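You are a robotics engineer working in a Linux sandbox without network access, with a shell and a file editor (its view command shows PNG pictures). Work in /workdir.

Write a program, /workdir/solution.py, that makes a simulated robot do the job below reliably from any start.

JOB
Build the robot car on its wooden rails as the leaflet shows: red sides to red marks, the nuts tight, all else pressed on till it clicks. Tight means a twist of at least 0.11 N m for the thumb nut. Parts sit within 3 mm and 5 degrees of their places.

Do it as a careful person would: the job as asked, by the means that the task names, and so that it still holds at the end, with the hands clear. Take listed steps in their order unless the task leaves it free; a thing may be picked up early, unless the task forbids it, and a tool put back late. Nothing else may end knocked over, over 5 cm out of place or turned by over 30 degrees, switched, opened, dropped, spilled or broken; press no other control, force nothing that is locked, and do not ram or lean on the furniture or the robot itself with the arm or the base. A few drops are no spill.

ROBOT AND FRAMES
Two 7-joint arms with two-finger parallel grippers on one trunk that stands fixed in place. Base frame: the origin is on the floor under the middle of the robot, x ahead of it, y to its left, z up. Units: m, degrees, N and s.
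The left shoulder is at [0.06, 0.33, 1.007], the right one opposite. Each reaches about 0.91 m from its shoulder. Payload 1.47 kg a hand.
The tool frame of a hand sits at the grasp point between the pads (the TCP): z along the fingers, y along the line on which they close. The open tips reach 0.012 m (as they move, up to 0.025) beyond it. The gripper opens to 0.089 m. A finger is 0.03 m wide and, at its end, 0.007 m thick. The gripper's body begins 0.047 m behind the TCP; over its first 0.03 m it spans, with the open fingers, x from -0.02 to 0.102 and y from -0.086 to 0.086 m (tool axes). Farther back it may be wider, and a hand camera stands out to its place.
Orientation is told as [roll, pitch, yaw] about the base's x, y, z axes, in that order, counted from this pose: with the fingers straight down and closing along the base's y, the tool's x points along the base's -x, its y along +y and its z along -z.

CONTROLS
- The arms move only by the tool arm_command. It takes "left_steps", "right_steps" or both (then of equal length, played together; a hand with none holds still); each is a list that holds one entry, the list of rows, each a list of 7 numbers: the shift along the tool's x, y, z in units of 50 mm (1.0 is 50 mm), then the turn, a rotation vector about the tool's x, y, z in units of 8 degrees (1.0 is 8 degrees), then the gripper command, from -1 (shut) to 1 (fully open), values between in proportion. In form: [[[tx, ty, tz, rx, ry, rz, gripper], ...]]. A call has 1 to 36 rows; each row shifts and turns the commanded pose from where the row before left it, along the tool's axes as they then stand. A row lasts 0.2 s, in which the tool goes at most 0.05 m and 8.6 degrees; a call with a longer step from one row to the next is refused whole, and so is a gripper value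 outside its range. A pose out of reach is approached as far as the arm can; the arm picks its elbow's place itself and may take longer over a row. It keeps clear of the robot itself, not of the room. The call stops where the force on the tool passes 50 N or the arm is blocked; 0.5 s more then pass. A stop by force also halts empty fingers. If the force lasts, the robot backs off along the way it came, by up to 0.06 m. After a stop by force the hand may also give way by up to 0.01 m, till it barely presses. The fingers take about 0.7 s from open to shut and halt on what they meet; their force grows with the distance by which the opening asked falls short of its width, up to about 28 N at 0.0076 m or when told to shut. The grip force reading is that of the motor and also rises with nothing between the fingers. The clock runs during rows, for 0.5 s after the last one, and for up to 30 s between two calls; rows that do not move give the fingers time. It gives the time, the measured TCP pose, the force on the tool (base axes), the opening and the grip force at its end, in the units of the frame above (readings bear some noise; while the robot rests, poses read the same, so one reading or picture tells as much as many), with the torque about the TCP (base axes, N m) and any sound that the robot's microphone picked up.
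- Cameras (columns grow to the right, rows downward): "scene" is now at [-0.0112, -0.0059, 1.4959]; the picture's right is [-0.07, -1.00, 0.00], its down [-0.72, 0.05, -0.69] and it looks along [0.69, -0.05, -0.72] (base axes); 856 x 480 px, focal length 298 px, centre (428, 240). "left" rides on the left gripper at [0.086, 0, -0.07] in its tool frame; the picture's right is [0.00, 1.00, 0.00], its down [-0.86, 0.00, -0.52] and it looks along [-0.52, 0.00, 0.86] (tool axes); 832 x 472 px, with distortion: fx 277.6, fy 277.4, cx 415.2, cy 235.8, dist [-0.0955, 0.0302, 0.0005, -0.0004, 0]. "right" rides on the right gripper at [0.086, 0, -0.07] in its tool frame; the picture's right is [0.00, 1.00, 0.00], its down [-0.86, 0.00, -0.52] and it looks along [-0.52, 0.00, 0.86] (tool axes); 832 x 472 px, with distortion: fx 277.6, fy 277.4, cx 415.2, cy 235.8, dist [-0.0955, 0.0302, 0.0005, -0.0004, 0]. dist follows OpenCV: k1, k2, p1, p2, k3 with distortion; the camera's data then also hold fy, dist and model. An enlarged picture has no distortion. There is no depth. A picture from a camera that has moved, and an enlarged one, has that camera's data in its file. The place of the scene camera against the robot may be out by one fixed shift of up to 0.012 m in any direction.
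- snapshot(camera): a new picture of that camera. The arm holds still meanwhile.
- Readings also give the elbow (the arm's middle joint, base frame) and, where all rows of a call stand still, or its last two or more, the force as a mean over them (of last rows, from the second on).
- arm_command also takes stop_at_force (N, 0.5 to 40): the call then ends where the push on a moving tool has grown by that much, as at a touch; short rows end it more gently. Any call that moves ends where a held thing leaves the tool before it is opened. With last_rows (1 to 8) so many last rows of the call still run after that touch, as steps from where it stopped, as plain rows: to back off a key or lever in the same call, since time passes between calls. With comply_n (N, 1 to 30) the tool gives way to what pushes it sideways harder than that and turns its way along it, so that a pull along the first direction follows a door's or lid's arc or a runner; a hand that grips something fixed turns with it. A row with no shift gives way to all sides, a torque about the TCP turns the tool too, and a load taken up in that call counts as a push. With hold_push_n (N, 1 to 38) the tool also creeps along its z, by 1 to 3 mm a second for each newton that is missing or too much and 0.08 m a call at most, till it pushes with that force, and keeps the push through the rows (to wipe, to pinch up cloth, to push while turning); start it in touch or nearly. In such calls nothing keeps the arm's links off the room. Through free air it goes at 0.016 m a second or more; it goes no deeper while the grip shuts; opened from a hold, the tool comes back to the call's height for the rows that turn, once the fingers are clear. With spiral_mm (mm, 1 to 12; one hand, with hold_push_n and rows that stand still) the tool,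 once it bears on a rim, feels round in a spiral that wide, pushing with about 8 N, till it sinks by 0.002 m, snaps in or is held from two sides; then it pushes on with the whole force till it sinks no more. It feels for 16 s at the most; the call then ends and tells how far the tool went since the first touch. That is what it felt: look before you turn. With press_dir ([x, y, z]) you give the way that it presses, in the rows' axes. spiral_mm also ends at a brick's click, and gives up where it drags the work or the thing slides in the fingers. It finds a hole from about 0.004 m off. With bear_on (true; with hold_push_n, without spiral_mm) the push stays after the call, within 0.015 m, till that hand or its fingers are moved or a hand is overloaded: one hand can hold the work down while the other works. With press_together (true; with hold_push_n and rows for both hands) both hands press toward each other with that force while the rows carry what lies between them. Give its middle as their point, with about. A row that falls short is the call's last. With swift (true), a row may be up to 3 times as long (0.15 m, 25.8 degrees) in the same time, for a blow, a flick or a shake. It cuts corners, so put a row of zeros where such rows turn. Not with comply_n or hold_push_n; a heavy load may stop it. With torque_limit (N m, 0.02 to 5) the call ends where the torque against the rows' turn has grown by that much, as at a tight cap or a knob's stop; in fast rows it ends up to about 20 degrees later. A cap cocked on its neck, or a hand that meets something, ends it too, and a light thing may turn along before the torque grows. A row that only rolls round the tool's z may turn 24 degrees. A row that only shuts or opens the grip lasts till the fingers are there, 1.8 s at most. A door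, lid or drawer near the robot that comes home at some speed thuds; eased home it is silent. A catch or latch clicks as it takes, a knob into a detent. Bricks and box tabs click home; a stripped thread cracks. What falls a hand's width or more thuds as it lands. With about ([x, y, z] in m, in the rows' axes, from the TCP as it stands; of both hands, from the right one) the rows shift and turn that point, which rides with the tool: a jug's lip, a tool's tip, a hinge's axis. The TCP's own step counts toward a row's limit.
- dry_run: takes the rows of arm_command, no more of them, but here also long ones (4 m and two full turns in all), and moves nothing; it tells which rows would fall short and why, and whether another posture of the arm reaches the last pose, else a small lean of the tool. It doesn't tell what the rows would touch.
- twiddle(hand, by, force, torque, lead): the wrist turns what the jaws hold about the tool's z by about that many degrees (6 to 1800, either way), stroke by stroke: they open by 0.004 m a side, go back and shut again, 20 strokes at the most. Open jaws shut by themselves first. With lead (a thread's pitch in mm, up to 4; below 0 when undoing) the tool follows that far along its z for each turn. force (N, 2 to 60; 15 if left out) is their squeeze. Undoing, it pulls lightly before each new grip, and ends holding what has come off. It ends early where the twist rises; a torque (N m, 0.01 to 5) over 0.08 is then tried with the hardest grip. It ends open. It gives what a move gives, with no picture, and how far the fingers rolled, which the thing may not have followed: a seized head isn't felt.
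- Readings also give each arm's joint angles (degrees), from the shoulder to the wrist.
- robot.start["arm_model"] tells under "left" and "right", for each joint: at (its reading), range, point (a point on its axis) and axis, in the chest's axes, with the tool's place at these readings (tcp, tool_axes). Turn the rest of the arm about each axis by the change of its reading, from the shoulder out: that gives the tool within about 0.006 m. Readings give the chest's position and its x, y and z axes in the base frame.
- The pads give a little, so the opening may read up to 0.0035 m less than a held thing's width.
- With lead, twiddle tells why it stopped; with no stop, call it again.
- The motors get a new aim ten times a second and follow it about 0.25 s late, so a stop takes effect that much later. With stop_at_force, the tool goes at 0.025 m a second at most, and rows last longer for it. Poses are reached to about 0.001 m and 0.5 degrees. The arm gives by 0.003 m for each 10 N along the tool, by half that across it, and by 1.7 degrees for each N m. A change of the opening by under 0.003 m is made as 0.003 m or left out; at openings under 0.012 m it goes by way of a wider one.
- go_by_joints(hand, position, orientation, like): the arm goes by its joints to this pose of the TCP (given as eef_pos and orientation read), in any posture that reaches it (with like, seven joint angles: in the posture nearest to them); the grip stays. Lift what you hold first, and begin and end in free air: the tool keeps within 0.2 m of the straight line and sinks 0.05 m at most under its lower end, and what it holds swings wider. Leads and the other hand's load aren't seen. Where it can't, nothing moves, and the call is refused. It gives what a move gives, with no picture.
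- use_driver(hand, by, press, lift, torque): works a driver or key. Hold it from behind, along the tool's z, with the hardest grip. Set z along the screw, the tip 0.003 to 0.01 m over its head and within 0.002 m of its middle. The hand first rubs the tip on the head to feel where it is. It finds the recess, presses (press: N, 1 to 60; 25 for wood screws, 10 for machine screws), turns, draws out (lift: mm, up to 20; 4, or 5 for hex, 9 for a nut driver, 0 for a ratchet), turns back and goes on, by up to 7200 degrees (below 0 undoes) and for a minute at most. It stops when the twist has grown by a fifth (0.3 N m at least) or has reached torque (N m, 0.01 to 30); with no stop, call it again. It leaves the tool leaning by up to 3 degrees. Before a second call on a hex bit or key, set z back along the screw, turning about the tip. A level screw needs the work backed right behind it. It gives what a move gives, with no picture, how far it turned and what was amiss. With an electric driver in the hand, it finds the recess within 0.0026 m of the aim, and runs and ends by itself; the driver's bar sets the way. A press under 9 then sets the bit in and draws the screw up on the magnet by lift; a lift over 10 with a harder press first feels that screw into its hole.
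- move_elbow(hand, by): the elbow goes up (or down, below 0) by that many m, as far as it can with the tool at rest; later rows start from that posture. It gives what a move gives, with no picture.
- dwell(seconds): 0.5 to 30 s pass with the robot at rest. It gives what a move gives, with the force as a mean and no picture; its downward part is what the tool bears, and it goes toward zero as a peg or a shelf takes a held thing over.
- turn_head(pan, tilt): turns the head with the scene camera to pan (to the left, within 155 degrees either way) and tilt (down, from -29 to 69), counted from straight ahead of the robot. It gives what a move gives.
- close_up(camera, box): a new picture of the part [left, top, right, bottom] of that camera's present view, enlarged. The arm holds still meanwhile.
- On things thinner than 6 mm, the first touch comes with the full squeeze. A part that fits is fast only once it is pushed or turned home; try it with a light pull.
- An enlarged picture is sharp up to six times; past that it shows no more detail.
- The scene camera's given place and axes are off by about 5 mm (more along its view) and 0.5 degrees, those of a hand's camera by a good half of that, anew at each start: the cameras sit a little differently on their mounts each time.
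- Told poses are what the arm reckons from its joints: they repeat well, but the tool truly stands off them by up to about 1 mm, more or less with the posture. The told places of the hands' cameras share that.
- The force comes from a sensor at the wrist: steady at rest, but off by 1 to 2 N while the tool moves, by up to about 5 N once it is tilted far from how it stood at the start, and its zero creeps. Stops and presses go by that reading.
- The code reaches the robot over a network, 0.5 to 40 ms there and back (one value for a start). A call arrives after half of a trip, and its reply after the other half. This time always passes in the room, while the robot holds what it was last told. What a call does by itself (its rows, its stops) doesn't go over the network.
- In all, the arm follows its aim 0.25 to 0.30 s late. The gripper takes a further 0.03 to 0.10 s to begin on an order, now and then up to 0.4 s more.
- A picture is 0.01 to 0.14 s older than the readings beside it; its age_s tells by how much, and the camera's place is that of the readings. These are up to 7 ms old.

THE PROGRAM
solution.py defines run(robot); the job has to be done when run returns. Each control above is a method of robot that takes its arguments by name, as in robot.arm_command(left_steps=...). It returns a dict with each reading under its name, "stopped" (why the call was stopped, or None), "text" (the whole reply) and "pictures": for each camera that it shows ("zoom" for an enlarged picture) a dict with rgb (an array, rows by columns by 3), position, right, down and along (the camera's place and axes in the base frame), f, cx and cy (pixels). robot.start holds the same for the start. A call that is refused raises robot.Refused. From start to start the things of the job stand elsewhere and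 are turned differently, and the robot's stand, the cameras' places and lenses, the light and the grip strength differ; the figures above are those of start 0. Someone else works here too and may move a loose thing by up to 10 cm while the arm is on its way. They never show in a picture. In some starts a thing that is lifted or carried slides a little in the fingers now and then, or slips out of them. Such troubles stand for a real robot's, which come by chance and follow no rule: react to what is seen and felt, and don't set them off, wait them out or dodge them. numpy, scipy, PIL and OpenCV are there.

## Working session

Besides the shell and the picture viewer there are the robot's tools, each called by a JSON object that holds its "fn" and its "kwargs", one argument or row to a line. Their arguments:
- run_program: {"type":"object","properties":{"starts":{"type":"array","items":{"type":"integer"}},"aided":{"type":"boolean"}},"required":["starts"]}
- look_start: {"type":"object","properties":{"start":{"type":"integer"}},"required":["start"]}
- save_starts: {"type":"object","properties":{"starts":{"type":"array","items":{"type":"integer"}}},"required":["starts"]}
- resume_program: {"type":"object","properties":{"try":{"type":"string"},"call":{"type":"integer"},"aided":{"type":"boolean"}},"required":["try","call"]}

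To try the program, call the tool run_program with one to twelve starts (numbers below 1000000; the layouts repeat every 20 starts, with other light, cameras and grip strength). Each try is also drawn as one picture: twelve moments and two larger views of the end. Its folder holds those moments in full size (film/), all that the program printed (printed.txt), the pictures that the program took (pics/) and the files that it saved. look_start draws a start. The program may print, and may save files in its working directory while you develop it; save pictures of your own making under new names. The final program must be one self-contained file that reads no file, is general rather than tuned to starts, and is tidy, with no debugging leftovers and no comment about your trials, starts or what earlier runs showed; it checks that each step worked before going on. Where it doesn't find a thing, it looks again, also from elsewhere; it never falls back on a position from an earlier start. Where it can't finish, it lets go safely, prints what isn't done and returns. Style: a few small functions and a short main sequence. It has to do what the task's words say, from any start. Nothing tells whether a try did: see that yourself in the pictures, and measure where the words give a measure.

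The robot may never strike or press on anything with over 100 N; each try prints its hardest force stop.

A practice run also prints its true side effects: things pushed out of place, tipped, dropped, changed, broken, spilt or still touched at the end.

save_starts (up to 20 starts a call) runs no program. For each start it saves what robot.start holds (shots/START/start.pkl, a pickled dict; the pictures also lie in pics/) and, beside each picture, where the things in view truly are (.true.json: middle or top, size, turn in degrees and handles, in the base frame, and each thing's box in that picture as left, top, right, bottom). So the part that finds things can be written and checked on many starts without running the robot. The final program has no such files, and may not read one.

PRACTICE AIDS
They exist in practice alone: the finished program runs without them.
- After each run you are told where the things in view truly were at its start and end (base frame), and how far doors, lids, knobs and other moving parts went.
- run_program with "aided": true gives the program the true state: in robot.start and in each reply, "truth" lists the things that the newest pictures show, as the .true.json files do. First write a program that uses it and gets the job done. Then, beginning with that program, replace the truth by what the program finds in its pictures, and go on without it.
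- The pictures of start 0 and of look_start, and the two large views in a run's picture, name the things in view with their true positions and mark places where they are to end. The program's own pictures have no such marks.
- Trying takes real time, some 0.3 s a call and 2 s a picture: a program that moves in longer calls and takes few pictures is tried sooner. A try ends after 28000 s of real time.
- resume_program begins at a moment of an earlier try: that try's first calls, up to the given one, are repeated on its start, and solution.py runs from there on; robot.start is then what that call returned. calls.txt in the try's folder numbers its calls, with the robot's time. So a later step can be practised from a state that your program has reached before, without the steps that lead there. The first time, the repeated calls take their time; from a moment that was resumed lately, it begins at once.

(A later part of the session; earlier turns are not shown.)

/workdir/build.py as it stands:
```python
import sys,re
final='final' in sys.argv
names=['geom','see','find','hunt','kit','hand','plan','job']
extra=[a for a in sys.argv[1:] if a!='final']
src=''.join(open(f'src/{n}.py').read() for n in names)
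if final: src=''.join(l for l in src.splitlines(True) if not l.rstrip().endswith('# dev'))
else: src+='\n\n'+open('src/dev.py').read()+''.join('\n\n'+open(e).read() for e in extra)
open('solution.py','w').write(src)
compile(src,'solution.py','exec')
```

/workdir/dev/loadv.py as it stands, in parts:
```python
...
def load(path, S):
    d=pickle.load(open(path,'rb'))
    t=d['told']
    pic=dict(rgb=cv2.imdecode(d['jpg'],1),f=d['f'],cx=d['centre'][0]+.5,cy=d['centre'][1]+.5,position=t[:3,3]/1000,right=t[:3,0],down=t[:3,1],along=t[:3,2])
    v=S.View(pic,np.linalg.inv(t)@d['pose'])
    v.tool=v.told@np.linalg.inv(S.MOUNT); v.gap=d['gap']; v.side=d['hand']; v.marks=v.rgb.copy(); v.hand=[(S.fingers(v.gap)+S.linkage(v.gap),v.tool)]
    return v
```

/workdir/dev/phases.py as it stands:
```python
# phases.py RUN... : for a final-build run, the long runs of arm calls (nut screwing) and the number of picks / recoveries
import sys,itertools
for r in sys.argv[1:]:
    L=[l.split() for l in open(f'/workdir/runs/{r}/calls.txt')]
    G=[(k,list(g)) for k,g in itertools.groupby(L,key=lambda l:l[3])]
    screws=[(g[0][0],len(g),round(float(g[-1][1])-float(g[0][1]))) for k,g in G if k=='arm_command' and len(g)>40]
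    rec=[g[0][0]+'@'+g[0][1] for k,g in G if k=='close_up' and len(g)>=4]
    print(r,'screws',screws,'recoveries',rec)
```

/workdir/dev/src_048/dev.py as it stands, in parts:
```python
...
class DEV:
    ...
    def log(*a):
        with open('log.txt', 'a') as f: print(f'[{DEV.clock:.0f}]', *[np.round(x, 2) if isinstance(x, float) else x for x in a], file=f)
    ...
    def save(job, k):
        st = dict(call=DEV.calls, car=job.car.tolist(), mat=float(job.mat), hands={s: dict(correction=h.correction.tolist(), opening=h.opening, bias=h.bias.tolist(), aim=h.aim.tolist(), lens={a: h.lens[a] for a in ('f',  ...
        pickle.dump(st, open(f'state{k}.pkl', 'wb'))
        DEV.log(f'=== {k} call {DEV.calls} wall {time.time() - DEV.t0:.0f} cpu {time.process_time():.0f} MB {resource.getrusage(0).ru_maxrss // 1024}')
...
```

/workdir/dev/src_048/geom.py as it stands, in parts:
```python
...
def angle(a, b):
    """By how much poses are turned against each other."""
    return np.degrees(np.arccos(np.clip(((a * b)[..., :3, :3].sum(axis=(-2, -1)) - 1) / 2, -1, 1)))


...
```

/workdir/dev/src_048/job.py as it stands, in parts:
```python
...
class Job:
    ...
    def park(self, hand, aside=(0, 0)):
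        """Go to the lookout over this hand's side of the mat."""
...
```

```bash
cd /workdir; cat > dev/x_yaws.py <<'E'
DEV.carry = None
def nuts(job, label, cameras):
    seen = {}
    for camera in cameras:
        for x in job.hands[0].robot.snapshot(camera=camera).get('truth') or []:
            if x['name'] == 'thumb nut' and x['centre'][2] > 0.82:
                seen[('R' if x['centre'][0] > .74 else 'F') + ('l' if x['centre'][1] > -.055 else 'r')] = (x['yaw'], x['centre'][2])
    DEV.log('YAW', label, sorted(seen.items()))
plain_do, plain_stroke, plain_screw = Job.do, Job.stroke, Job.screw
def do(job, kind, seat):
    DEV.strokes = 0
    plain_do(job, kind, seat)
    if DEV.step >= 12:
        for hand in job.hands: job.park(hand)
        nuts(job, f'after step {DEV.step}', ['scene'])
def stroke(job, hand, arc, calls, opening=0):
    twists = plain_stroke(job, hand, arc, calls, opening); DEV.strokes += 1
    if DEV.strokes > 18 and DEV.step in (12, 13) and not opening: nuts(job, f'  stroke {DEV.strokes} ({len(calls)} calls, T {twists.max():.2f})', [hand.name])
    return twists
Job.do, Job.stroke = do, stroke
E
python3 build.py dev/x_yaws.py
```

```text
(no output)
```

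{"fn": "run_program", "kwargs": {
  "starts": [113,108,109],
  "aided": true
}}

```text
start 113: the program ran to its end; ended at 2096 s after 1317 calls; force stops 0; side effects: none; picture: runs/051_start113/film.png
truly, at the start (base frame, m): gear motor middle [0.607, 0.085, 0.762], turned 177.0 degrees; gear motor middle [0.606, -0.195, 0.762], turned 3.0 degrees; long spacer middle [0.712, 0.08, 0.769], turned -90.0 degrees; long spacer middle [0.712, -0.19, 0.769], turned -90.0 degrees; long spacer middle [0.712, 0.13, 0.769], turned -90.0 degrees; long spacer middle [0.712, -0.24, 0.769], turned -90.0 degrees; upper deck middle [0.774, 0.235, 0.77], turned -90.0 degrees; motor strap middle [0.587, 0.15, 0.763], turned -90.0 degrees; motor strap middle [0.587, -0.26, 0.763], turned -90.0 degrees; green power pack middle [0.652, -0.27, 0.765], turned -90.0 degrees; motor driver unit middle [0.652, 0.16, 0.764], turned -90.0 degrees; headlight bar middle [0.586, -0.355, 0.764], turned -90.0 degrees; thumb nut middle [0.747, -0.32, 0.757], turned -90.0 degrees; thumb nut middle [0.747, -0.37, 0.757], turned -90.0 degrees; thumb nut middle [0.697, -0.32, 0.757], turned -90.0 degrees; thumb nut middle [0.697, -0.37, 0.757], turned -90.0 degrees
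truly, at the end (base frame, m): gear motor middle [0.755, -0.015, 0.795], turned 90.0 degrees; gear motor middle [0.755, -0.096, 0.795], turned 89.0 degrees; long spacer middle [0.671, -0.011, 0.802], turned -88.0 degrees; long spacer middle [0.671, -0.101, 0.802], turned -123.0 degrees; long spacer middle [0.799, -0.017, 0.802], turned -21.0 degrees; long spacer middle [0.799, -0.093, 0.802], turned -96.0 degrees; upper deck middle [0.735, -0.056, 0.827], turned -90.0 degrees; motor strap middle [0.757, -0.02, 0.798], turned -90.0 degrees; motor strap middle [0.757, -0.09, 0.798], turned -90.0 degrees; green power pack middle [0.701, -0.056, 0.799], turned -90.0 degrees; motor driver unit middle [0.666, -0.056, 0.799], turned -90.0 degrees; headlight bar middle [0.634, -0.056, 0.798], turned -90.0 degrees; thumb nut middle [0.671, -0.011, 0.829], turned -155.0 degrees; thumb nut middle [0.671, -0.101, 0.829], turned -148.0 degrees; thumb nut middle [0.799, -0.017, 0.829], turned -135.0 degrees; thumb nut middle [0.799, -0.093, 0.829], turned -148.0 degrees

start 108: the program ran to its end; ended at 1969 s after 1229 calls; force stops 0; side effects: none; picture: runs/051_start108/film.png
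truly, at the start (base frame, m): gear motor middle [0.606, 0.085, 0.762], turned 177.0 degrees; gear motor middle [0.606, -0.195, 0.762], turned 3.0 degrees; long spacer middle [0.712, 0.08, 0.769], turned -90.0 degrees; long spacer middle [0.712, -0.19, 0.769], turned -90.0 degrees; long spacer middle [0.712, 0.13, 0.769], turned -90.0 degrees; long spacer middle [0.712, -0.24, 0.769], turned -90.0 degrees; upper deck middle [0.774, 0.235, 0.77], turned -90.0 degrees; motor strap middle [0.587, 0.15, 0.763], turned -90.0 degrees; motor strap middle [0.587, -0.26, 0.763], turned -90.0 degrees; green power pack middle [0.652, -0.27, 0.765], turned -90.0 degrees; motor driver unit middle [0.652, 0.16, 0.764], turned -90.0 degrees; headlight bar middle [0.586, -0.355, 0.764], turned -90.0 degrees; thumb nut middle [0.747, -0.32, 0.757], turned -90.0 degrees; thumb nut middle [0.747, -0.37, 0.757], turned -90.0 degrees; thumb nut middle [0.697, -0.32, 0.757], turned -90.0 degrees; thumb nut middle [0.697, -0.37, 0.757], turned -90.0 degrees
truly, at the end (base frame, m): gear motor middle [0.756, -0.014, 0.795], turned 90.0 degrees; gear motor middle [0.756, -0.095, 0.795], turned 91.0 degrees; long spacer middle [0.671, -0.01, 0.802], turned -105.0 degrees; long spacer middle [0.672, -0.1, 0.802], turned -69.0 degrees; long spacer middle [0.8, -0.017, 0.802], turned -96.0 degrees; long spacer middle [0.8, -0.092, 0.802], turned -84.0 degrees; upper deck middle [0.735, -0.055, 0.827], turned -90.0 degrees; motor strap middle [0.758, -0.02, 0.798], turned -90.0 degrees; motor strap middle [0.758, -0.09, 0.798], turned -90.0 degrees; green power pack middle [0.702, -0.055, 0.799], turned -90.0 degrees; motor driver unit middle [0.667, -0.055, 0.799], turned -90.0 degrees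; headlight bar middle [0.635, -0.055, 0.798], turned -90.0 degrees; thumb nut middle [0.8, -0.017, 0.829], turned -105.0 degrees; thumb nut middle [0.672, -0.1, 0.829], turned -154.0 degrees; thumb nut middle [0.8, -0.093, 0.829], turned -136.0 degrees; thumb nut middle [0.672, -0.01, 0.829], turned -149.0 degrees

start 109: the program ran to its end; ended at 2013 s after 1270 calls; force stops 0; side effects: none; picture: runs/051_start109/film.png
truly, at the start (base frame, m): gear motor middle [0.607, 0.085, 0.762], turned 177.0 degrees; gear motor middle [0.606, -0.195, 0.762], turned 3.0 degrees; long spacer middle [0.712, 0.08, 0.769], turned -90.0 degrees; long spacer middle [0.712, -0.19, 0.769], turned -90.0 degrees; long spacer middle [0.712, 0.13, 0.769], turned -90.0 degrees; long spacer middle [0.712, -0.24, 0.769], turned -90.0 degrees; upper deck middle [0.774, 0.235, 0.77], turned -90.0 degrees; motor strap middle [0.587, 0.15, 0.763], turned -90.0 degrees; motor strap middle [0.587, -0.26, 0.763], turned -90.0 degrees; green power pack middle [0.652, -0.27, 0.765], turned -90.0 degrees; motor driver unit middle [0.652, 0.16, 0.764], turned -90.0 degrees; headlight bar middle [0.586, -0.355, 0.764], turned -90.0 degrees; thumb nut middle [0.747, -0.32, 0.757], turned -90.0 degrees; thumb nut middle [0.747, -0.37, 0.757], turned -90.0 degrees; thumb nut middle [0.697, -0.32, 0.757], turned -90.0 degrees; thumb nut middle [0.697, -0.37, 0.757], turned -90.0 degrees
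truly, at the end (base frame, m): gear motor middle [0.754, -0.013, 0.795], turned 90.0 degrees; gear motor middle [0.755, -0.095, 0.795], turned 91.0 degrees; long spacer middle [0.67, -0.009, 0.802], turned -84.0 degrees; long spacer middle [0.671, -0.1, 0.802], turned -98.0 degrees; long spacer middle [0.799, -0.016, 0.802], turned -90.0 degrees; long spacer middle [0.799, -0.091, 0.802], turned -84.0 degrees; upper deck middle [0.734, -0.055, 0.827], turned -90.0 degrees; motor strap middle [0.756, -0.019, 0.798], turned -90.0 degrees; motor strap middle [0.757, -0.089, 0.798], turned -90.0 degrees; green power pack middle [0.701, -0.054, 0.799], turned -90.0 degrees; motor driver unit middle [0.666, -0.055, 0.799], turned -90.0 degrees; headlight bar middle [0.633, -0.055, 0.798], turned -90.0 degrees; thumb nut middle [0.799, -0.092, 0.829], turned -131.0 degrees; thumb nut middle [0.671, -0.099, 0.829], turned -146.0 degrees; thumb nut middle [0.798, -0.016, 0.829], turned -133.0 degrees; thumb nut middle [0.67, -0.009, 0.829], turned -142.0 degrees
```

```bash
cd /workdir; cp dev/final_048.py solution.py; for r in runs/051_*; do echo == $r; grep "YAW\|  tightness\|TROUBLE" $r/log.txt | sed -e 's/tightness \[.*\]/tightness/' -e "s/[()']//g" -e 's/, 0.829//g' | cut -c1-120; done
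```

```text
== runs/051_start108
[693] YAW   stroke 19 1 calls, T -0.01 [Rl, -79.0, 0.83]
[701] YAW   stroke 20 1 calls, T -0.01 [Rl, -174.0]
[709] YAW   stroke 21 1 calls, T -0.01 [Rl, 89.0]
[717] YAW   stroke 22 1 calls, T -0.03 [Rl, -8.0]
[725] YAW   stroke 23 1 calls, T 0.03 [Rl, -75.0]
[733] YAW   stroke 24 1 calls, T 0.14 [Rl, -99.0]
[756] YAW   stroke 25 24 calls, T 0.13 [Rl, -103.0]
[781]   tightness 0.19
[790] YAW   stroke 27 1 calls, T -0.01 [Rl, -105.0]
[801] YAW   stroke 28 1 calls, T -0.01 [Rl, -106.0]
[811] YAW   stroke 29 1 calls, T 0.01 [Rl, -108.0]
[818] YAW after step 12 [Rl, -108.0]
[1031] YAW   stroke 19 1 calls, T -0.01 [Rl, -108.0, Rr, -55.0]
[1039] YAW   stroke 20 1 calls, T 0.02 [Rl, -108.0, Rr, -125.0]
[1047] YAW   stroke 21 1 calls, T 0.03 [Rl, -108.0, Rr, -127.0]
[1074] YAW   stroke 22 28 calls, T 0.18 [Rl, -107.0, Rr, -133.0]
[1103]   tightness 0.19
[1114] YAW   stroke 24 1 calls, T 0.12 [Rl, -108.0, Rr, -135.0]
[1125] YAW   stroke 25 1 calls, T 0.09 [Rl, -108.0, Rr, -137.0]
[1137] YAW   stroke 26 1 calls, T 0.08 [Rl, -107.0, Rr, -138.0]
[1145] YAW after step 13 [Rl, -107.0, Rr, -138.0]
[1408]   tightness 0.18
[1450] YAW after step 14 [Fl, -150.0, Rl, -107.0, Rr, -137.0]
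[1721]   tightness 0.18
[1761] YAW after step 15 [Fl, -150.0, Fr, -155.0, Rl, -106.0, Rr, -137.0]
[1803] YAW after step 16 [Fl, -150.0, Fr, -155.0, Rl, -106.0, Rr, -137.0]
[1847] YAW after step 17 [Fl, -149.0, Fr, -155.0, Rl, -106.0, Rr, -137.0]
[1909] YAW after step 18 [Fl, -150.0, Fr, -155.0, Rl, -106.0, Rr, -137.0]
[1969] YAW after step 19 [Fl, -149.0, Fr, -154.0, Rl, -105.0, Rr, -136.0]
== runs/051_start109
[129] TROUBLE strap the part has slipped out of the fingers
[757] YAW   stroke 19 1 calls, T -0.02 [Rl, -102.0, 0.83]
[765] YAW   stroke 20 1 calls, T -0.02 [Rl, 167.0, 0.83]
[773] YAW   stroke 21 1 calls, T -0.06 [Rl, 76.0]
[780] YAW   stroke 22 1 calls, T -0.06 [Rl, -19.0, 0.83]
[788] YAW   stroke 23 1 calls, T 0.02 [Rl, -102.0]
[811] YAW   stroke 24 24 calls, T 0.36 [Rl, -133.0]
[835]   tightness 0.2
[846] YAW   stroke 26 1 calls, T -0.02 [Rl, -134.0, 0.831]
[857] YAW   stroke 27 1 calls, T -0.03 [Rl, -136.0]
[867] YAW   stroke 28 1 calls, T -0.03 [Rl, -138.0]
[874] YAW after step 12 [Rl, -138.0]
[1075] YAW   stroke 19 1 calls, T -0.06 [Rl, -138.0, Rr, -50.0]
[1083] YAW   stroke 20 1 calls, T -0.05 [Rl, -138.0, Rr, -120.0]
[1092] YAW   stroke 21 1 calls, T -0.03 [Rl, -138.0, Rr, -122.0]
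[1100] YAW   stroke 22 1 calls, T -0.01 [Rl, -138.0, Rr, -123.0]
[1109] YAW   stroke 23 1 calls, T -0.03 [Rl, -138.0, Rr, -125.0]
[1136] YAW   stroke 24 28 calls, T 0.29 [Rl, -138.0, Rr, -130.0]
[1163]   tightness 0.18
[1174] YAW   stroke 26 1 calls, T 0.09 [Rl, -138.0, Rr, -131.0]
[1185] YAW   stroke 27 1 calls, T 0.08 [Rl, -138.0, Rr, -133.0]
[1196] YAW   stroke 28 1 calls, T 0.12 [Rl, -138.0, Rr, -135.0]
[1204] YAW after step 13 [Rl, -138.0, Rr, -135.0]
[1463]   tightness 0.19
[1505] YAW after step 14 [Fl, -143.0, Rl, -134.0, Rr, -132.0]
[1770]   tightness 0.17
[1810] YAW after step 15 [Fl, -143.0, Fr, -147.0, Rl, -134.0, Rr, -132.0]
[1850] YAW after step 16 [Fl, -142.0, Fr, -147.0, Rl, -134.0, Rr, -132.0]
[1893] YAW after step 17 [Fl, -142.0, Fr, -147.0, Rl, -133.0, Rr, -132.0]
[1953] YAW after step 18 [Fl, -143.0, Fr, -147.0, Rl, -134.0, Rr, -132.0]
[2012] YAW after step 19 [Fl, -142.0, Fr, -146.0, Rl, -133.0, Rr, -131.0]
== runs/051_start113
[44] TROUBLE left motor the left motor has moved
[360] TROUBLE spacer the part has slipped out of the fingers
[754] YAW   stroke 19 1 calls, T 0.10 [Rl, -98.0, 0.83]
[762] YAW   stroke 20 1 calls, T 0.13 [Rl, 168.0]
[786] YAW   stroke 21 24 calls, T 0.15 [Rl, 78.0]
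[811]   tightness 0.04
[819] YAW   stroke 23 1 calls, T 0.08 [Rl, -14.0]
[827] YAW   stroke 24 1 calls, T 0.23 [Rl, -97.0]
[852] YAW   stroke 25 24 calls, T 0.30 [Rl, -131.0]
[879]   tightness 0.17
[889] YAW   stroke 27 1 calls, T 0.19 [Rl, -133.0]
[900] YAW   stroke 28 1 calls, T 0.11 [Rl, -135.0]
[910] YAW   stroke 29 1 calls, T 0.07 [Rl, -136.0]
[918] YAW after step 12 [Rl, -136.0]
[1116] YAW   stroke 19 1 calls, T 0.05 [Rl, -136.0, Rr, -57.0]
[1124] YAW   stroke 20 1 calls, T 0.05 [Rl, -136.0, Rr, -117.0]
[1132] YAW   stroke 21 1 calls, T 0.21 [Rl, -136.0, Rr, -138.0]
[1161] YAW   stroke 22 28 calls, T 0.25 [Rl, -136.0, 0.83, Rr, -144.0, 0.83]
[1191]   tightness 0.19
[1203] YAW   stroke 24 1 calls, T 0.14 [Rl, -136.0, 0.83, Rr, -145.0, 0.83]
[1215] YAW   stroke 25 1 calls, T 0.04 [Rl, -136.0, Rr, -147.0]
[1227] YAW   stroke 26 1 calls, T 0.11 [Rl, -136.0, 0.83, Rr, -149.0, 0.83]
[1236] YAW after step 13 [Rl, -136.0, Rr, -149.0]
[1530]   tightness 0.19
[1571] YAW after step 14 [Fl, -156.0, Rl, -136.0, Rr, -149.0]
[1844]   tightness 0.18
[1886] YAW after step 15 [Fl, -156.0, Fr, -149.0, Rl, -136.0, Rr, -149.0]
[1929] YAW after step 16 [Fl, -155.0, Fr, -149.0, Rl, -136.0, Rr, -149.0]
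[1970] YAW after step 17 [Fl, -155.0, Fr, -149.0, Rl, -136.0, Rr, -148.0]
[2036] YAW after step 18 [Fl, -156.0, Fr, -149.0, Rl, -136.0, Rr, -149.0]
[2096] YAW after step 19 [Fl, -155.0, Fr, -148.0, Rl, -135.0, Rr, -148.0]
```

```bash
cd /workdir; cat > dev/knurl.py <<'E'
# knurl.py RUN : angle of each rear nut's knurl (modulo its pitch) in a run's own pictures
import sys,os,json,cv2,numpy as np
from PIL import Image
def top(run,f,c,z=835,r=13,k=10):
    j=json.load(open(f'runs/{run}/pics/{f[:-3]}json')); im=np.array(Image.open(f'runs/{run}/pics/{f}').convert('RGB'))
    g=np.arange(-r,r,1/k); X,Y=np.meshgrid(c[0]+g,c[1]+g); d=np.dstack([X,Y,0*X+z])-1000*np.array(j['position'])
    w=d@j['along']; u,v=d@j['right']/w*j['f']+j['cx']-.5,d@j['down']/w*j['f']+j['cy']-.5
    if w.min()<20 or u.min()<0 or v.min()<0 or u.max()>im.shape[1] or v.max()>im.shape[0]: return None,0
    return cv2.remap(im,np.float32(u),np.float32(v),cv2.INTER_CUBIC),j['f']/w.mean()
def phase(t):
    t=np.float32(t); s=cv2.GaussianBlur(t[...,0]-t[...,2]*.6+t[...,1]*.3,(0,0),1.5); m=np.uint8(s>.55*np.percentile(s,85))
    cs=cv2.findContours(m,cv2.RETR_EXTERNAL,cv2.CHAIN_APPROX_NONE)[0]
    if not cs: return
    c=max(cs,key=cv2.contourArea)
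    if not 21000<cv2.contourArea(c)<28500: return
    M=cv2.moments(c); p=c[:,0]-[M['m10']/M['m00'],M['m01']/M['m00']]; a,r=np.arctan2(p[:,1],p[:,0]),np.hypot(*p.T)
    A=np.linspace(-np.pi,np.pi,720,endpoint=False); o=np.argsort(a); R=np.interp(A,a[o],r[o],period=2*np.pi)
    F=[np.mean(R*np.exp(1j*n*A)) for n in range(8,25)]; n=int(np.argmax(np.abs(F)))+8
    return n,np.degrees(np.angle(F[n-8]))/n,abs(F[n-8])
if __name__=='__main__':
  for run in sys.argv[1:]:
    fs=sorted([f for f in os.listdir(f'runs/{run}/pics') if f.endswith('zoom.png')],key=lambda f:int(f.split('_')[0]))
    print(run)
    for name,c in ('Rl',(799.5,-17)),('Rr',(799.5,-93)),('Fl',(671.5,-10)),('Fr',(671.5,-100)):
        out=[]
        for f in fs:
            if int(f.split('_')[0])<500: continue
            t,res=top(run,f,c,r=15)
            p=t is not None and res>1.2 and phase(t)
            if p and p[2]>.25: out.append(f'{f.split("_")[0]}:{p[1]:.0f}/{p[0]}')
        print(' ',name,' '.join(out))
E
python3 dev/knurl.py 048_start113 051_start109
```

```text
048_start113
  Rl 597:-2/18 789:-2/18 980:3/18 1168:4/18 1193:4/18 1208:3/18 1221:4/18 1254:3/18
  Rr 784:4/18 789:6/18 790:3/18 980:3/18 981:1/18 1168:-19/8 1169:1/18 1193:-16/8 1194:2/18 1208:2/18 1255:2/18
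  Fl 804:20/8 980:-3/18 981:-4/18 1168:-3/18 1169:-4/18 1193:-4/18 1194:-4/18 1221:5/8 1222:-3/18 1254:-3/18 1255:-4/18
  Fr 996:12/8 1168:-5/18 1169:-5/18 1193:-5/18 1194:-5/18 1221:-5/18 1222:-4/18 1254:-5/18 1255:-5/18
051_start109
  Rl 626:-6/18 838:-5/18 1030:-1/18 1218:-1/18 1244:-2/18 1258:-1/18 1270:-1/18 1303:-1/18
  Rr 834:-2/18 838:-2/18 1030:-7/9 1218:1/18 1244:1/18 1258:1/18
  Fl 1031:10/18 1219:10/18 1245:10/18 1271:10/18 1304:10/18
  Fr 1218:5/18 1219:5/18 1244:6/18 1245:-9/17 1270:5/18 1271:-8/17 1303:5/18 1304:5/18
```

```bash
cd /workdir && cmp solution.py dev/final_048.py && echo same && wc solution.py && ls | head -80
```

```text
same
 1519 10074 80625 solution.py
build.py
dev
pics
runs
shots
solution.py
src
start0
```

{"fn": "run_program", "kwargs": {
  "starts": [114,115,116,117,118,119,120]
}}

```text
start 114: the program ran to its end; ended at 1945 s after 1224 calls; force stops 0; side effects: none; picture: runs/052_start114/film.png
truly, at the start (base frame, m): gear motor middle [0.607, 0.085, 0.762], turned 177.0 degrees; gear motor middle [0.606, -0.195, 0.762], turned 3.0 degrees; long spacer middle [0.712, 0.08, 0.769], turned -90.0 degrees; long spacer middle [0.712, -0.19, 0.769], turned -90.0 degrees; long spacer middle [0.712, 0.13, 0.769], turned -90.0 degrees; long spacer middle [0.712, -0.24, 0.769], turned -90.0 degrees; upper deck middle [0.774, 0.235, 0.77], turned -90.0 degrees; motor strap middle [0.587, 0.15, 0.763], turned -90.0 degrees; motor strap middle [0.587, -0.26, 0.763], turned -90.0 degrees; green power pack middle [0.652, -0.27, 0.765], turned -90.0 degrees; motor driver unit middle [0.652, 0.16, 0.764], turned -90.0 degrees; headlight bar middle [0.586, -0.355, 0.764], turned -90.0 degrees; thumb nut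 middle [0.747, -0.32, 0.757], turned -90.0 degrees; thumb nut middle [0.747, -0.37, 0.757], turned -90.0 degrees; thumb nut middle [0.697, -0.32, 0.757], turned -90.0 degrees; thumb nut middle [0.697, -0.37, 0.757], turned -90.0 degrees
truly, at the end (base frame, m): gear motor middle [0.756, -0.014, 0.795], turned 90.0 degrees; gear motor middle [0.756, -0.095, 0.795], turned 90.0 degrees; long spacer middle [0.672, -0.01, 0.802], turned -87.0 degrees; long spacer middle [0.672, -0.1, 0.802], turned -112.0 degrees; long spacer middle [0.8, -0.016, 0.802], turned -95.0 degrees; long spacer middle [0.8, -0.092, 0.802], turned -84.0 degrees; upper deck middle [0.736, -0.055, 0.827], turned -90.0 degrees; motor strap middle [0.758, -0.02, 0.798], turned -90.0 degrees; motor strap middle [0.758, -0.09, 0.798], turned -90.0 degrees; green power pack middle [0.702, -0.055, 0.799], turned -90.0 degrees; motor driver unit middle [0.667, -0.055, 0.799], turned -90.0 degrees; headlight bar middle [0.635, -0.055, 0.798], turned -90.0 degrees; thumb nut middle [0.8, -0.092, 0.829], turned -130.0 degrees; thumb nut middle [0.672, -0.1, 0.829], turned -139.0 degrees; thumb nut middle [0.8, -0.016, 0.829], turned -127.0 degrees; thumb nut middle [0.672, -0.01, 0.829], turned -122.0 degrees

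start 115: the program ran to its end; ended at 1961 s after 1234 calls; force stops 0; side effects: none; picture: runs/052_start115/film.png
truly, at the start (base frame, m): gear motor middle [0.607, 0.085, 0.762], turned 177.0 degrees; gear motor middle [0.606, -0.195, 0.762], turned 3.0 degrees; long spacer middle [0.712, 0.08, 0.769], turned -90.0 degrees; long spacer middle [0.712, -0.19, 0.769], turned -90.0 degrees; long spacer middle [0.712, 0.13, 0.769], turned -90.0 degrees; long spacer middle [0.712, -0.24, 0.769], turned -90.0 degrees; upper deck middle [0.774, 0.235, 0.77], turned -90.0 degrees; motor strap middle [0.587, 0.15, 0.763], turned -90.0 degrees; motor strap middle [0.587, -0.26, 0.763], turned -90.0 degrees; green power pack middle [0.652, -0.27, 0.765], turned -90.0 degrees; motor driver unit middle [0.652, 0.16, 0.764], turned -90.0 degrees; headlight bar middle [0.586, -0.355, 0.764], turned -90.0 degrees; thumb nut middle [0.747, -0.32, 0.757], turned -90.0 degrees; thumb nut middle [0.747, -0.37, 0.757], turned -90.0 degrees; thumb nut middle [0.697, -0.32, 0.757], turned -90.0 degrees; thumb nut middle [0.697, -0.37, 0.757], turned -90.0 degrees
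truly, at the end (base frame, m): gear motor middle [0.753, -0.015, 0.795], turned 90.0 degrees; gear motor middle [0.753, -0.095, 0.795], turned 90.0 degrees; long spacer middle [0.669, -0.01, 0.802], turned -81.0 degrees; long spacer middle [0.669, -0.1, 0.802], turned -108.0 degrees; long spacer middle [0.797, -0.017, 0.802], turned -91.0 degrees; long spacer middle [0.797, -0.093, 0.802], turned -96.0 degrees; upper deck middle [0.732, -0.056, 0.827], turned -90.0 degrees; motor strap middle [0.755, -0.02, 0.798], turned -90.0 degrees; motor strap middle [0.755, -0.09, 0.798], turned -90.0 degrees; green power pack middle [0.699, -0.055, 0.799], turned -90.0 degrees; motor driver unit middle [0.664, -0.055, 0.799], turned -90.0 degrees; headlight bar middle [0.632, -0.055, 0.798], turned -89.0 degrees; thumb nut middle [0.669, -0.01, 0.829], turned -153.0 degrees; thumb nut middle [0.669, -0.1, 0.829], turned -159.0 degrees; thumb nut middle [0.797, -0.017, 0.829], turned -126.0 degrees; thumb nut middle [0.797, -0.093, 0.829], turned -133.0 degrees

start 116: the program ran to its end; ended at 2025 s after 1277 calls; force stops 0; side effects: none; picture: runs/052_start116/film.png
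truly, at the start (base frame, m): gear motor middle [0.607, 0.085, 0.762], turned 177.0 degrees; gear motor middle [0.606, -0.195, 0.762], turned 3.0 degrees; long spacer middle [0.712, 0.08, 0.769], turned -90.0 degrees; long spacer middle [0.712, -0.19, 0.769], turned -90.0 degrees; long spacer middle [0.712, 0.13, 0.769], turned -90.0 degrees; long spacer middle [0.712, -0.24, 0.769], turned -90.0 degrees; upper deck middle [0.774, 0.235, 0.77], turned -90.0 degrees; motor strap middle [0.587, 0.15, 0.763], turned -90.0 degrees; motor strap middle [0.587, -0.26, 0.763], turned -90.0 degrees; green power pack middle [0.652, -0.27, 0.765], turned -90.0 degrees; motor driver unit middle [0.652, 0.16, 0.764], turned -90.0 degrees; headlight bar middle [0.586, -0.355, 0.764], turned -90.0 degrees; thumb nut middle [0.747, -0.32, 0.757], turned -90.0 degrees; thumb nut middle [0.747, -0.37, 0.757], turned -90.0 degrees; thumb nut middle [0.697, -0.32, 0.757], turned -90.0 degrees; thumb nut middle [0.697, -0.37, 0.757], turned -90.0 degrees
truly, at the end (base frame, m): gear motor middle [0.756, -0.014, 0.795], turned 90.0 degrees; gear motor middle [0.756, -0.095, 0.795], turned 91.0 degrees; long spacer middle [0.672, -0.01, 0.802], turned -87.0 degrees; long spacer middle [0.672, -0.1, 0.802], turned -62.0 degrees; long spacer middle [0.799, -0.016, 0.802], turned -88.0 degrees; long spacer middle [0.8, -0.092, 0.802], turned -97.0 degrees; upper deck middle [0.735, -0.055, 0.827], turned -90.0 degrees; motor strap middle [0.758, -0.019, 0.798], turned -90.0 degrees; motor strap middle [0.758, -0.089, 0.798], turned -90.0 degrees; green power pack middle [0.702, -0.055, 0.799], turned -90.0 degrees; motor driver unit middle [0.667, -0.055, 0.799], turned -90.0 degrees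; headlight bar middle [0.635, -0.055, 0.798], turned -90.0 degrees; thumb nut middle [0.672, -0.1, 0.829], turned -151.0 degrees; thumb nut middle [0.672, -0.01, 0.829], turned 86.0 degrees; thumb nut middle [0.8, -0.016, 0.829], turned -119.0 degrees; thumb nut middle [0.8, -0.092, 0.829], turned -141.0 degrees

start 117: the program ran to its end; ended at 1890 s after 1204 calls; force stops 0; side effects: none; picture: runs/052_start117/film.png
truly, at the start (base frame, m): gear motor middle [0.606, 0.085, 0.762], turned 177.0 degrees; gear motor middle [0.606, -0.195, 0.762], turned 3.0 degrees; long spacer middle [0.712, 0.08, 0.769], turned -90.0 degrees; long spacer middle [0.712, -0.19, 0.769], turned -90.0 degrees; long spacer middle [0.712, 0.13, 0.769], turned -90.0 degrees; long spacer middle [0.712, -0.24, 0.769], turned -90.0 degrees; upper deck middle [0.774, 0.235, 0.77], turned -90.0 degrees; motor strap middle [0.587, 0.15, 0.763], turned -90.0 degrees; motor strap middle [0.587, -0.26, 0.763], turned -90.0 degrees; green power pack middle [0.652, -0.27, 0.765], turned -90.0 degrees; motor driver unit middle [0.652, 0.16, 0.764], turned -90.0 degrees; headlight bar middle [0.586, -0.355, 0.764], turned -90.0 degrees; thumb nut middle [0.747, -0.32, 0.757], turned -90.0 degrees; thumb nut middle [0.747, -0.37, 0.757], turned -90.0 degrees; thumb nut middle [0.697, -0.32, 0.757], turned -90.0 degrees; thumb nut middle [0.697, -0.37, 0.757], turned -90.0 degrees
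truly, at the end (base frame, m): gear motor middle [0.754, -0.014, 0.795], turned 91.0 degrees; gear motor middle [0.754, -0.095, 0.795], turned 91.0 degrees; long spacer middle [0.67, -0.01, 0.802], turned -84.0 degrees; long spacer middle [0.67, -0.1, 0.802], turned -115.0 degrees; long spacer middle [0.798, -0.016, 0.802], turned -119.0 degrees; long spacer middle [0.798, -0.092, 0.802], turned -100.0 degrees; upper deck middle [0.734, -0.055, 0.827], turned -90.0 degrees; motor strap middle [0.756, -0.019, 0.798], turned -90.0 degrees; motor strap middle [0.756, -0.089, 0.798], turned -90.0 degrees; green power pack middle [0.7, -0.054, 0.799], turned -90.0 degrees; motor driver unit middle [0.665, -0.055, 0.799], turned -89.0 degrees; headlight bar middle [0.633, -0.055, 0.798], turned -90.0 degrees; thumb nut middle [0.67, -0.01, 0.829], turned -128.0 degrees; thumb nut middle [0.67, -0.1, 0.829], turned -141.0 degrees; thumb nut middle [0.798, -0.016, 0.829], turned -134.0 degrees; thumb nut middle [0.798, -0.092, 0.829], turned -136.0 degrees

start 118: the program ran to its end; ended at 1921 s after 1195 calls; force stops 0; side effects: none; picture: runs/052_start118/film.png
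truly, at the start (base frame, m): gear motor middle [0.606, 0.085, 0.762], turned 177.0 degrees; gear motor middle [0.606, -0.195, 0.762], turned 3.0 degrees; long spacer middle [0.712, 0.08, 0.769], turned -90.0 degrees; long spacer middle [0.712, -0.19, 0.769], turned -90.0 degrees; long spacer middle [0.712, 0.13, 0.769], turned -90.0 degrees; long spacer middle [0.712, -0.24, 0.769], turned -90.0 degrees; upper deck middle [0.774, 0.235, 0.77], turned -90.0 degrees; motor strap middle [0.587, 0.15, 0.763], turned -90.0 degrees; motor strap middle [0.587, -0.26, 0.763], turned -90.0 degrees; green power pack middle [0.652, -0.27, 0.765], turned -90.0 degrees; motor driver unit middle [0.652, 0.16, 0.764], turned -90.0 degrees; headlight bar middle [0.586, -0.355, 0.764], turned -90.0 degrees; thumb nut middle [0.747, -0.32, 0.757], turned -90.0 degrees; thumb nut middle [0.747, -0.37, 0.757], turned -90.0 degrees; thumb nut middle [0.697, -0.32, 0.757], turned -90.0 degrees; thumb nut middle [0.697, -0.37, 0.757], turned -90.0 degrees
truly, at the end (base frame, m): gear motor middle [0.754, -0.013, 0.795], turned 90.0 degrees; gear motor middle [0.755, -0.094, 0.795], turned 91.0 degrees; long spacer middle [0.798, -0.016, 0.802], turned -82.0 degrees; long spacer middle [0.67, -0.099, 0.802], turned -101.0 degrees; long spacer middle [0.67, -0.009, 0.802], turned -91.0 degrees; long spacer middle [0.798, -0.091, 0.802], turned -90.0 degrees; upper deck middle [0.734, -0.054, 0.827], turned -90.0 degrees; motor strap middle [0.756, -0.019, 0.798], turned -90.0 degrees; motor strap middle [0.757, -0.089, 0.798], turned -90.0 degrees; green power pack middle [0.701, -0.054, 0.799], turned -90.0 degrees; motor driver unit middle [0.666, -0.054, 0.799], turned -90.0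 degrees; headlight bar middle [0.633, -0.054, 0.798], turned -89.0 degrees; thumb nut middle [0.799, -0.091, 0.829], turned -133.0 degrees; thumb nut middle [0.671, -0.099, 0.829], turned -153.0 degrees; thumb nut middle [0.798, -0.015, 0.829], turned -142.0 degrees; thumb nut middle [0.67, -0.009, 0.829], turned -146.0 degrees

start 119: the program ran to its end; ended at 1887 s after 1221 calls; force stops 0; side effects: none; picture: runs/052_start119/film.png
truly, at the start (base frame, m): gear motor middle [0.607, 0.085, 0.762], turned 177.0 degrees; gear motor middle [0.606, -0.195, 0.762], turned 3.0 degrees; long spacer middle [0.712, 0.08, 0.769], turned -90.0 degrees; long spacer middle [0.712, -0.19, 0.769], turned -90.0 degrees; long spacer middle [0.712, 0.13, 0.769], turned -90.0 degrees; long spacer middle [0.712, -0.24, 0.769], turned -90.0 degrees; upper deck middle [0.774, 0.235, 0.77], turned -90.0 degrees; motor strap middle [0.587, 0.15, 0.763], turned -90.0 degrees; motor strap middle [0.587, -0.26, 0.763], turned -90.0 degrees; green power pack middle [0.652, -0.27, 0.765], turned -90.0 degrees; motor driver unit middle [0.652, 0.16, 0.764], turned -90.0 degrees; headlight bar middle [0.586, -0.355, 0.764], turned -90.0 degrees; thumb nut middle [0.747, -0.32, 0.757], turned -90.0 degrees; thumb nut middle [0.747, -0.37, 0.757], turned -90.0 degrees; thumb nut middle [0.697, -0.32, 0.757], turned -90.0 degrees; thumb nut middle [0.697, -0.37, 0.757], turned -90.0 degrees
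truly, at the end (base frame, m): gear motor middle [0.754, -0.014, 0.795], turned 90.0 degrees; gear motor middle [0.754, -0.095, 0.795], turned 90.0 degrees; long spacer middle [0.669, -0.011, 0.802], turned -90.0 degrees; long spacer middle [0.669, -0.101, 0.802], turned -108.0 degrees; long spacer middle [0.798, -0.017, 0.802], turned -86.0 degrees; long spacer middle [0.797, -0.093, 0.802], turned -86.0 degrees; upper deck middle [0.733, -0.056, 0.827], turned -90.0 degrees; motor strap middle [0.756, -0.02, 0.798], turned -90.0 degrees; motor strap middle [0.756, -0.09, 0.798], turned -90.0 degrees; green power pack middle [0.7, -0.055, 0.799], turned -90.0 degrees; motor driver unit middle [0.665, -0.055, 0.799], turned -90.0 degrees; headlight bar middle [0.633, -0.055, 0.798], turned -90.0 degrees; thumb nut middle [0.67, -0.01, 0.829], turned -124.0 degrees; thumb nut middle [0.67, -0.1, 0.829], turned -142.0 degrees; thumb nut middle [0.798, -0.017, 0.829], turned -122.0 degrees; thumb nut middle [0.798, -0.093, 0.829], turned -127.0 degrees

start 120: the program ran to its end; ended at 2043 s after 1230 calls; force stops 0; side effects: none; picture: runs/052_start120/film.png
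truly, at the start (base frame, m): gear motor middle [0.607, 0.085, 0.762], turned 177.0 degrees; gear motor middle [0.606, -0.195, 0.762], turned 3.0 degrees; long spacer middle [0.712, 0.08, 0.769], turned -90.0 degrees; long spacer middle [0.712, -0.19, 0.769], turned -90.0 degrees; long spacer middle [0.712, 0.13, 0.769], turned -90.0 degrees; long spacer middle [0.712, -0.24, 0.769], turned -90.0 degrees; upper deck middle [0.774, 0.235, 0.77], turned -90.0 degrees; motor strap middle [0.587, 0.15, 0.763], turned -90.0 degrees; motor strap middle [0.587, -0.26, 0.763], turned -90.0 degrees; green power pack middle [0.652, -0.27, 0.765], turned -90.0 degrees; motor driver unit middle [0.652, 0.16, 0.764], turned -90.0 degrees; headlight bar middle [0.586, -0.355, 0.764], turned -90.0 degrees; thumb nut middle [0.747, -0.32, 0.757], turned -90.0 degrees; thumb nut middle [0.747, -0.37, 0.757], turned -90.0 degrees; thumb nut middle [0.697, -0.32, 0.757], turned -90.0 degrees; thumb nut middle [0.697, -0.37, 0.757], turned -90.0 degrees
truly, at the end (base frame, m): gear motor middle [0.754, -0.013, 0.795], turned 90.0 degrees; gear motor middle [0.755, -0.094, 0.795], turned 91.0 degrees; long spacer middle [0.67, -0.009, 0.802], turned -74.0 degrees; long spacer middle [0.67, -0.099, 0.802], turned -70.0 degrees; long spacer middle [0.799, -0.015, 0.802], turned -112.0 degrees; long spacer middle [0.798, -0.091, 0.802], turned -81.0 degrees; upper deck middle [0.734, -0.054, 0.827], turned -90.0 degrees; motor strap middle [0.756, -0.018, 0.798], turned -90.0 degrees; motor strap middle [0.757, -0.088, 0.798], turned -90.0 degrees; green power pack middle [0.701, -0.054, 0.799], turned -90.0 degrees; motor driver unit middle [0.666, -0.054, 0.799], turned -90.0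 degrees; headlight bar middle [0.633, -0.054, 0.798], turned -90.0 degrees; thumb nut middle [0.799, -0.091, 0.829], turned -179.0 degrees; thumb nut middle [0.671, -0.099, 0.829], turned -155.0 degrees; thumb nut middle [0.798, -0.015, 0.829], turned -126.0 degrees; thumb nut middle [0.67, -0.009, 0.829], turned -149.0 degrees
```

```bash
cd /workdir && for d in runs/052_start*; do echo $d $(wc -c < $d/printed.txt); done; python3 dev/phases.py runs/052_start* ; python3 - <<'E'
from PIL import Image, ImageDraw
import glob
for run in ('048','052'):
    fs=sorted(glob.glob(f'runs/{run}_start*/film.png'))
    print(Image.open(fs[0]).size)
    ims=[Image.open(f).convert('RGB').crop((660,615,980,879)).resize((480,396),Image.LANCZOS) for f in fs]
    S=Image.new('RGB',(480*4,396*2),'white')
    for i,(im,f) in enumerate(zip(ims,fs)):
        ImageDraw.Draw(im).text((5,5),f.split('/')[1],fill='red')
        S.paste(im,(480*(i%4),396*(i//4)))
    S.save(f'dev/ends_{run}.png')
E
```

```text
runs/052_start114 0
runs/052_start115 0
runs/052_start116 0
runs/052_start117 0
runs/052_start118 0
runs/052_start119 0
runs/052_start120 0
(1280, 1000)
(1280, 1000)Traceback (most recent call last):
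  File "/workdir/dev/phases.py", line 4, in <module>
    L=[l.split() for l in open(f'/workdir/runs/{r}/calls.txt')]
                          ~~~~^^^^^^^^^^^^^^^^^^^^^^^^^^^^^^^^
FileNotFoundError: [Errno 2] No such file or directory: '/workdir/runs/runs/052_start114/calls.txt'
```

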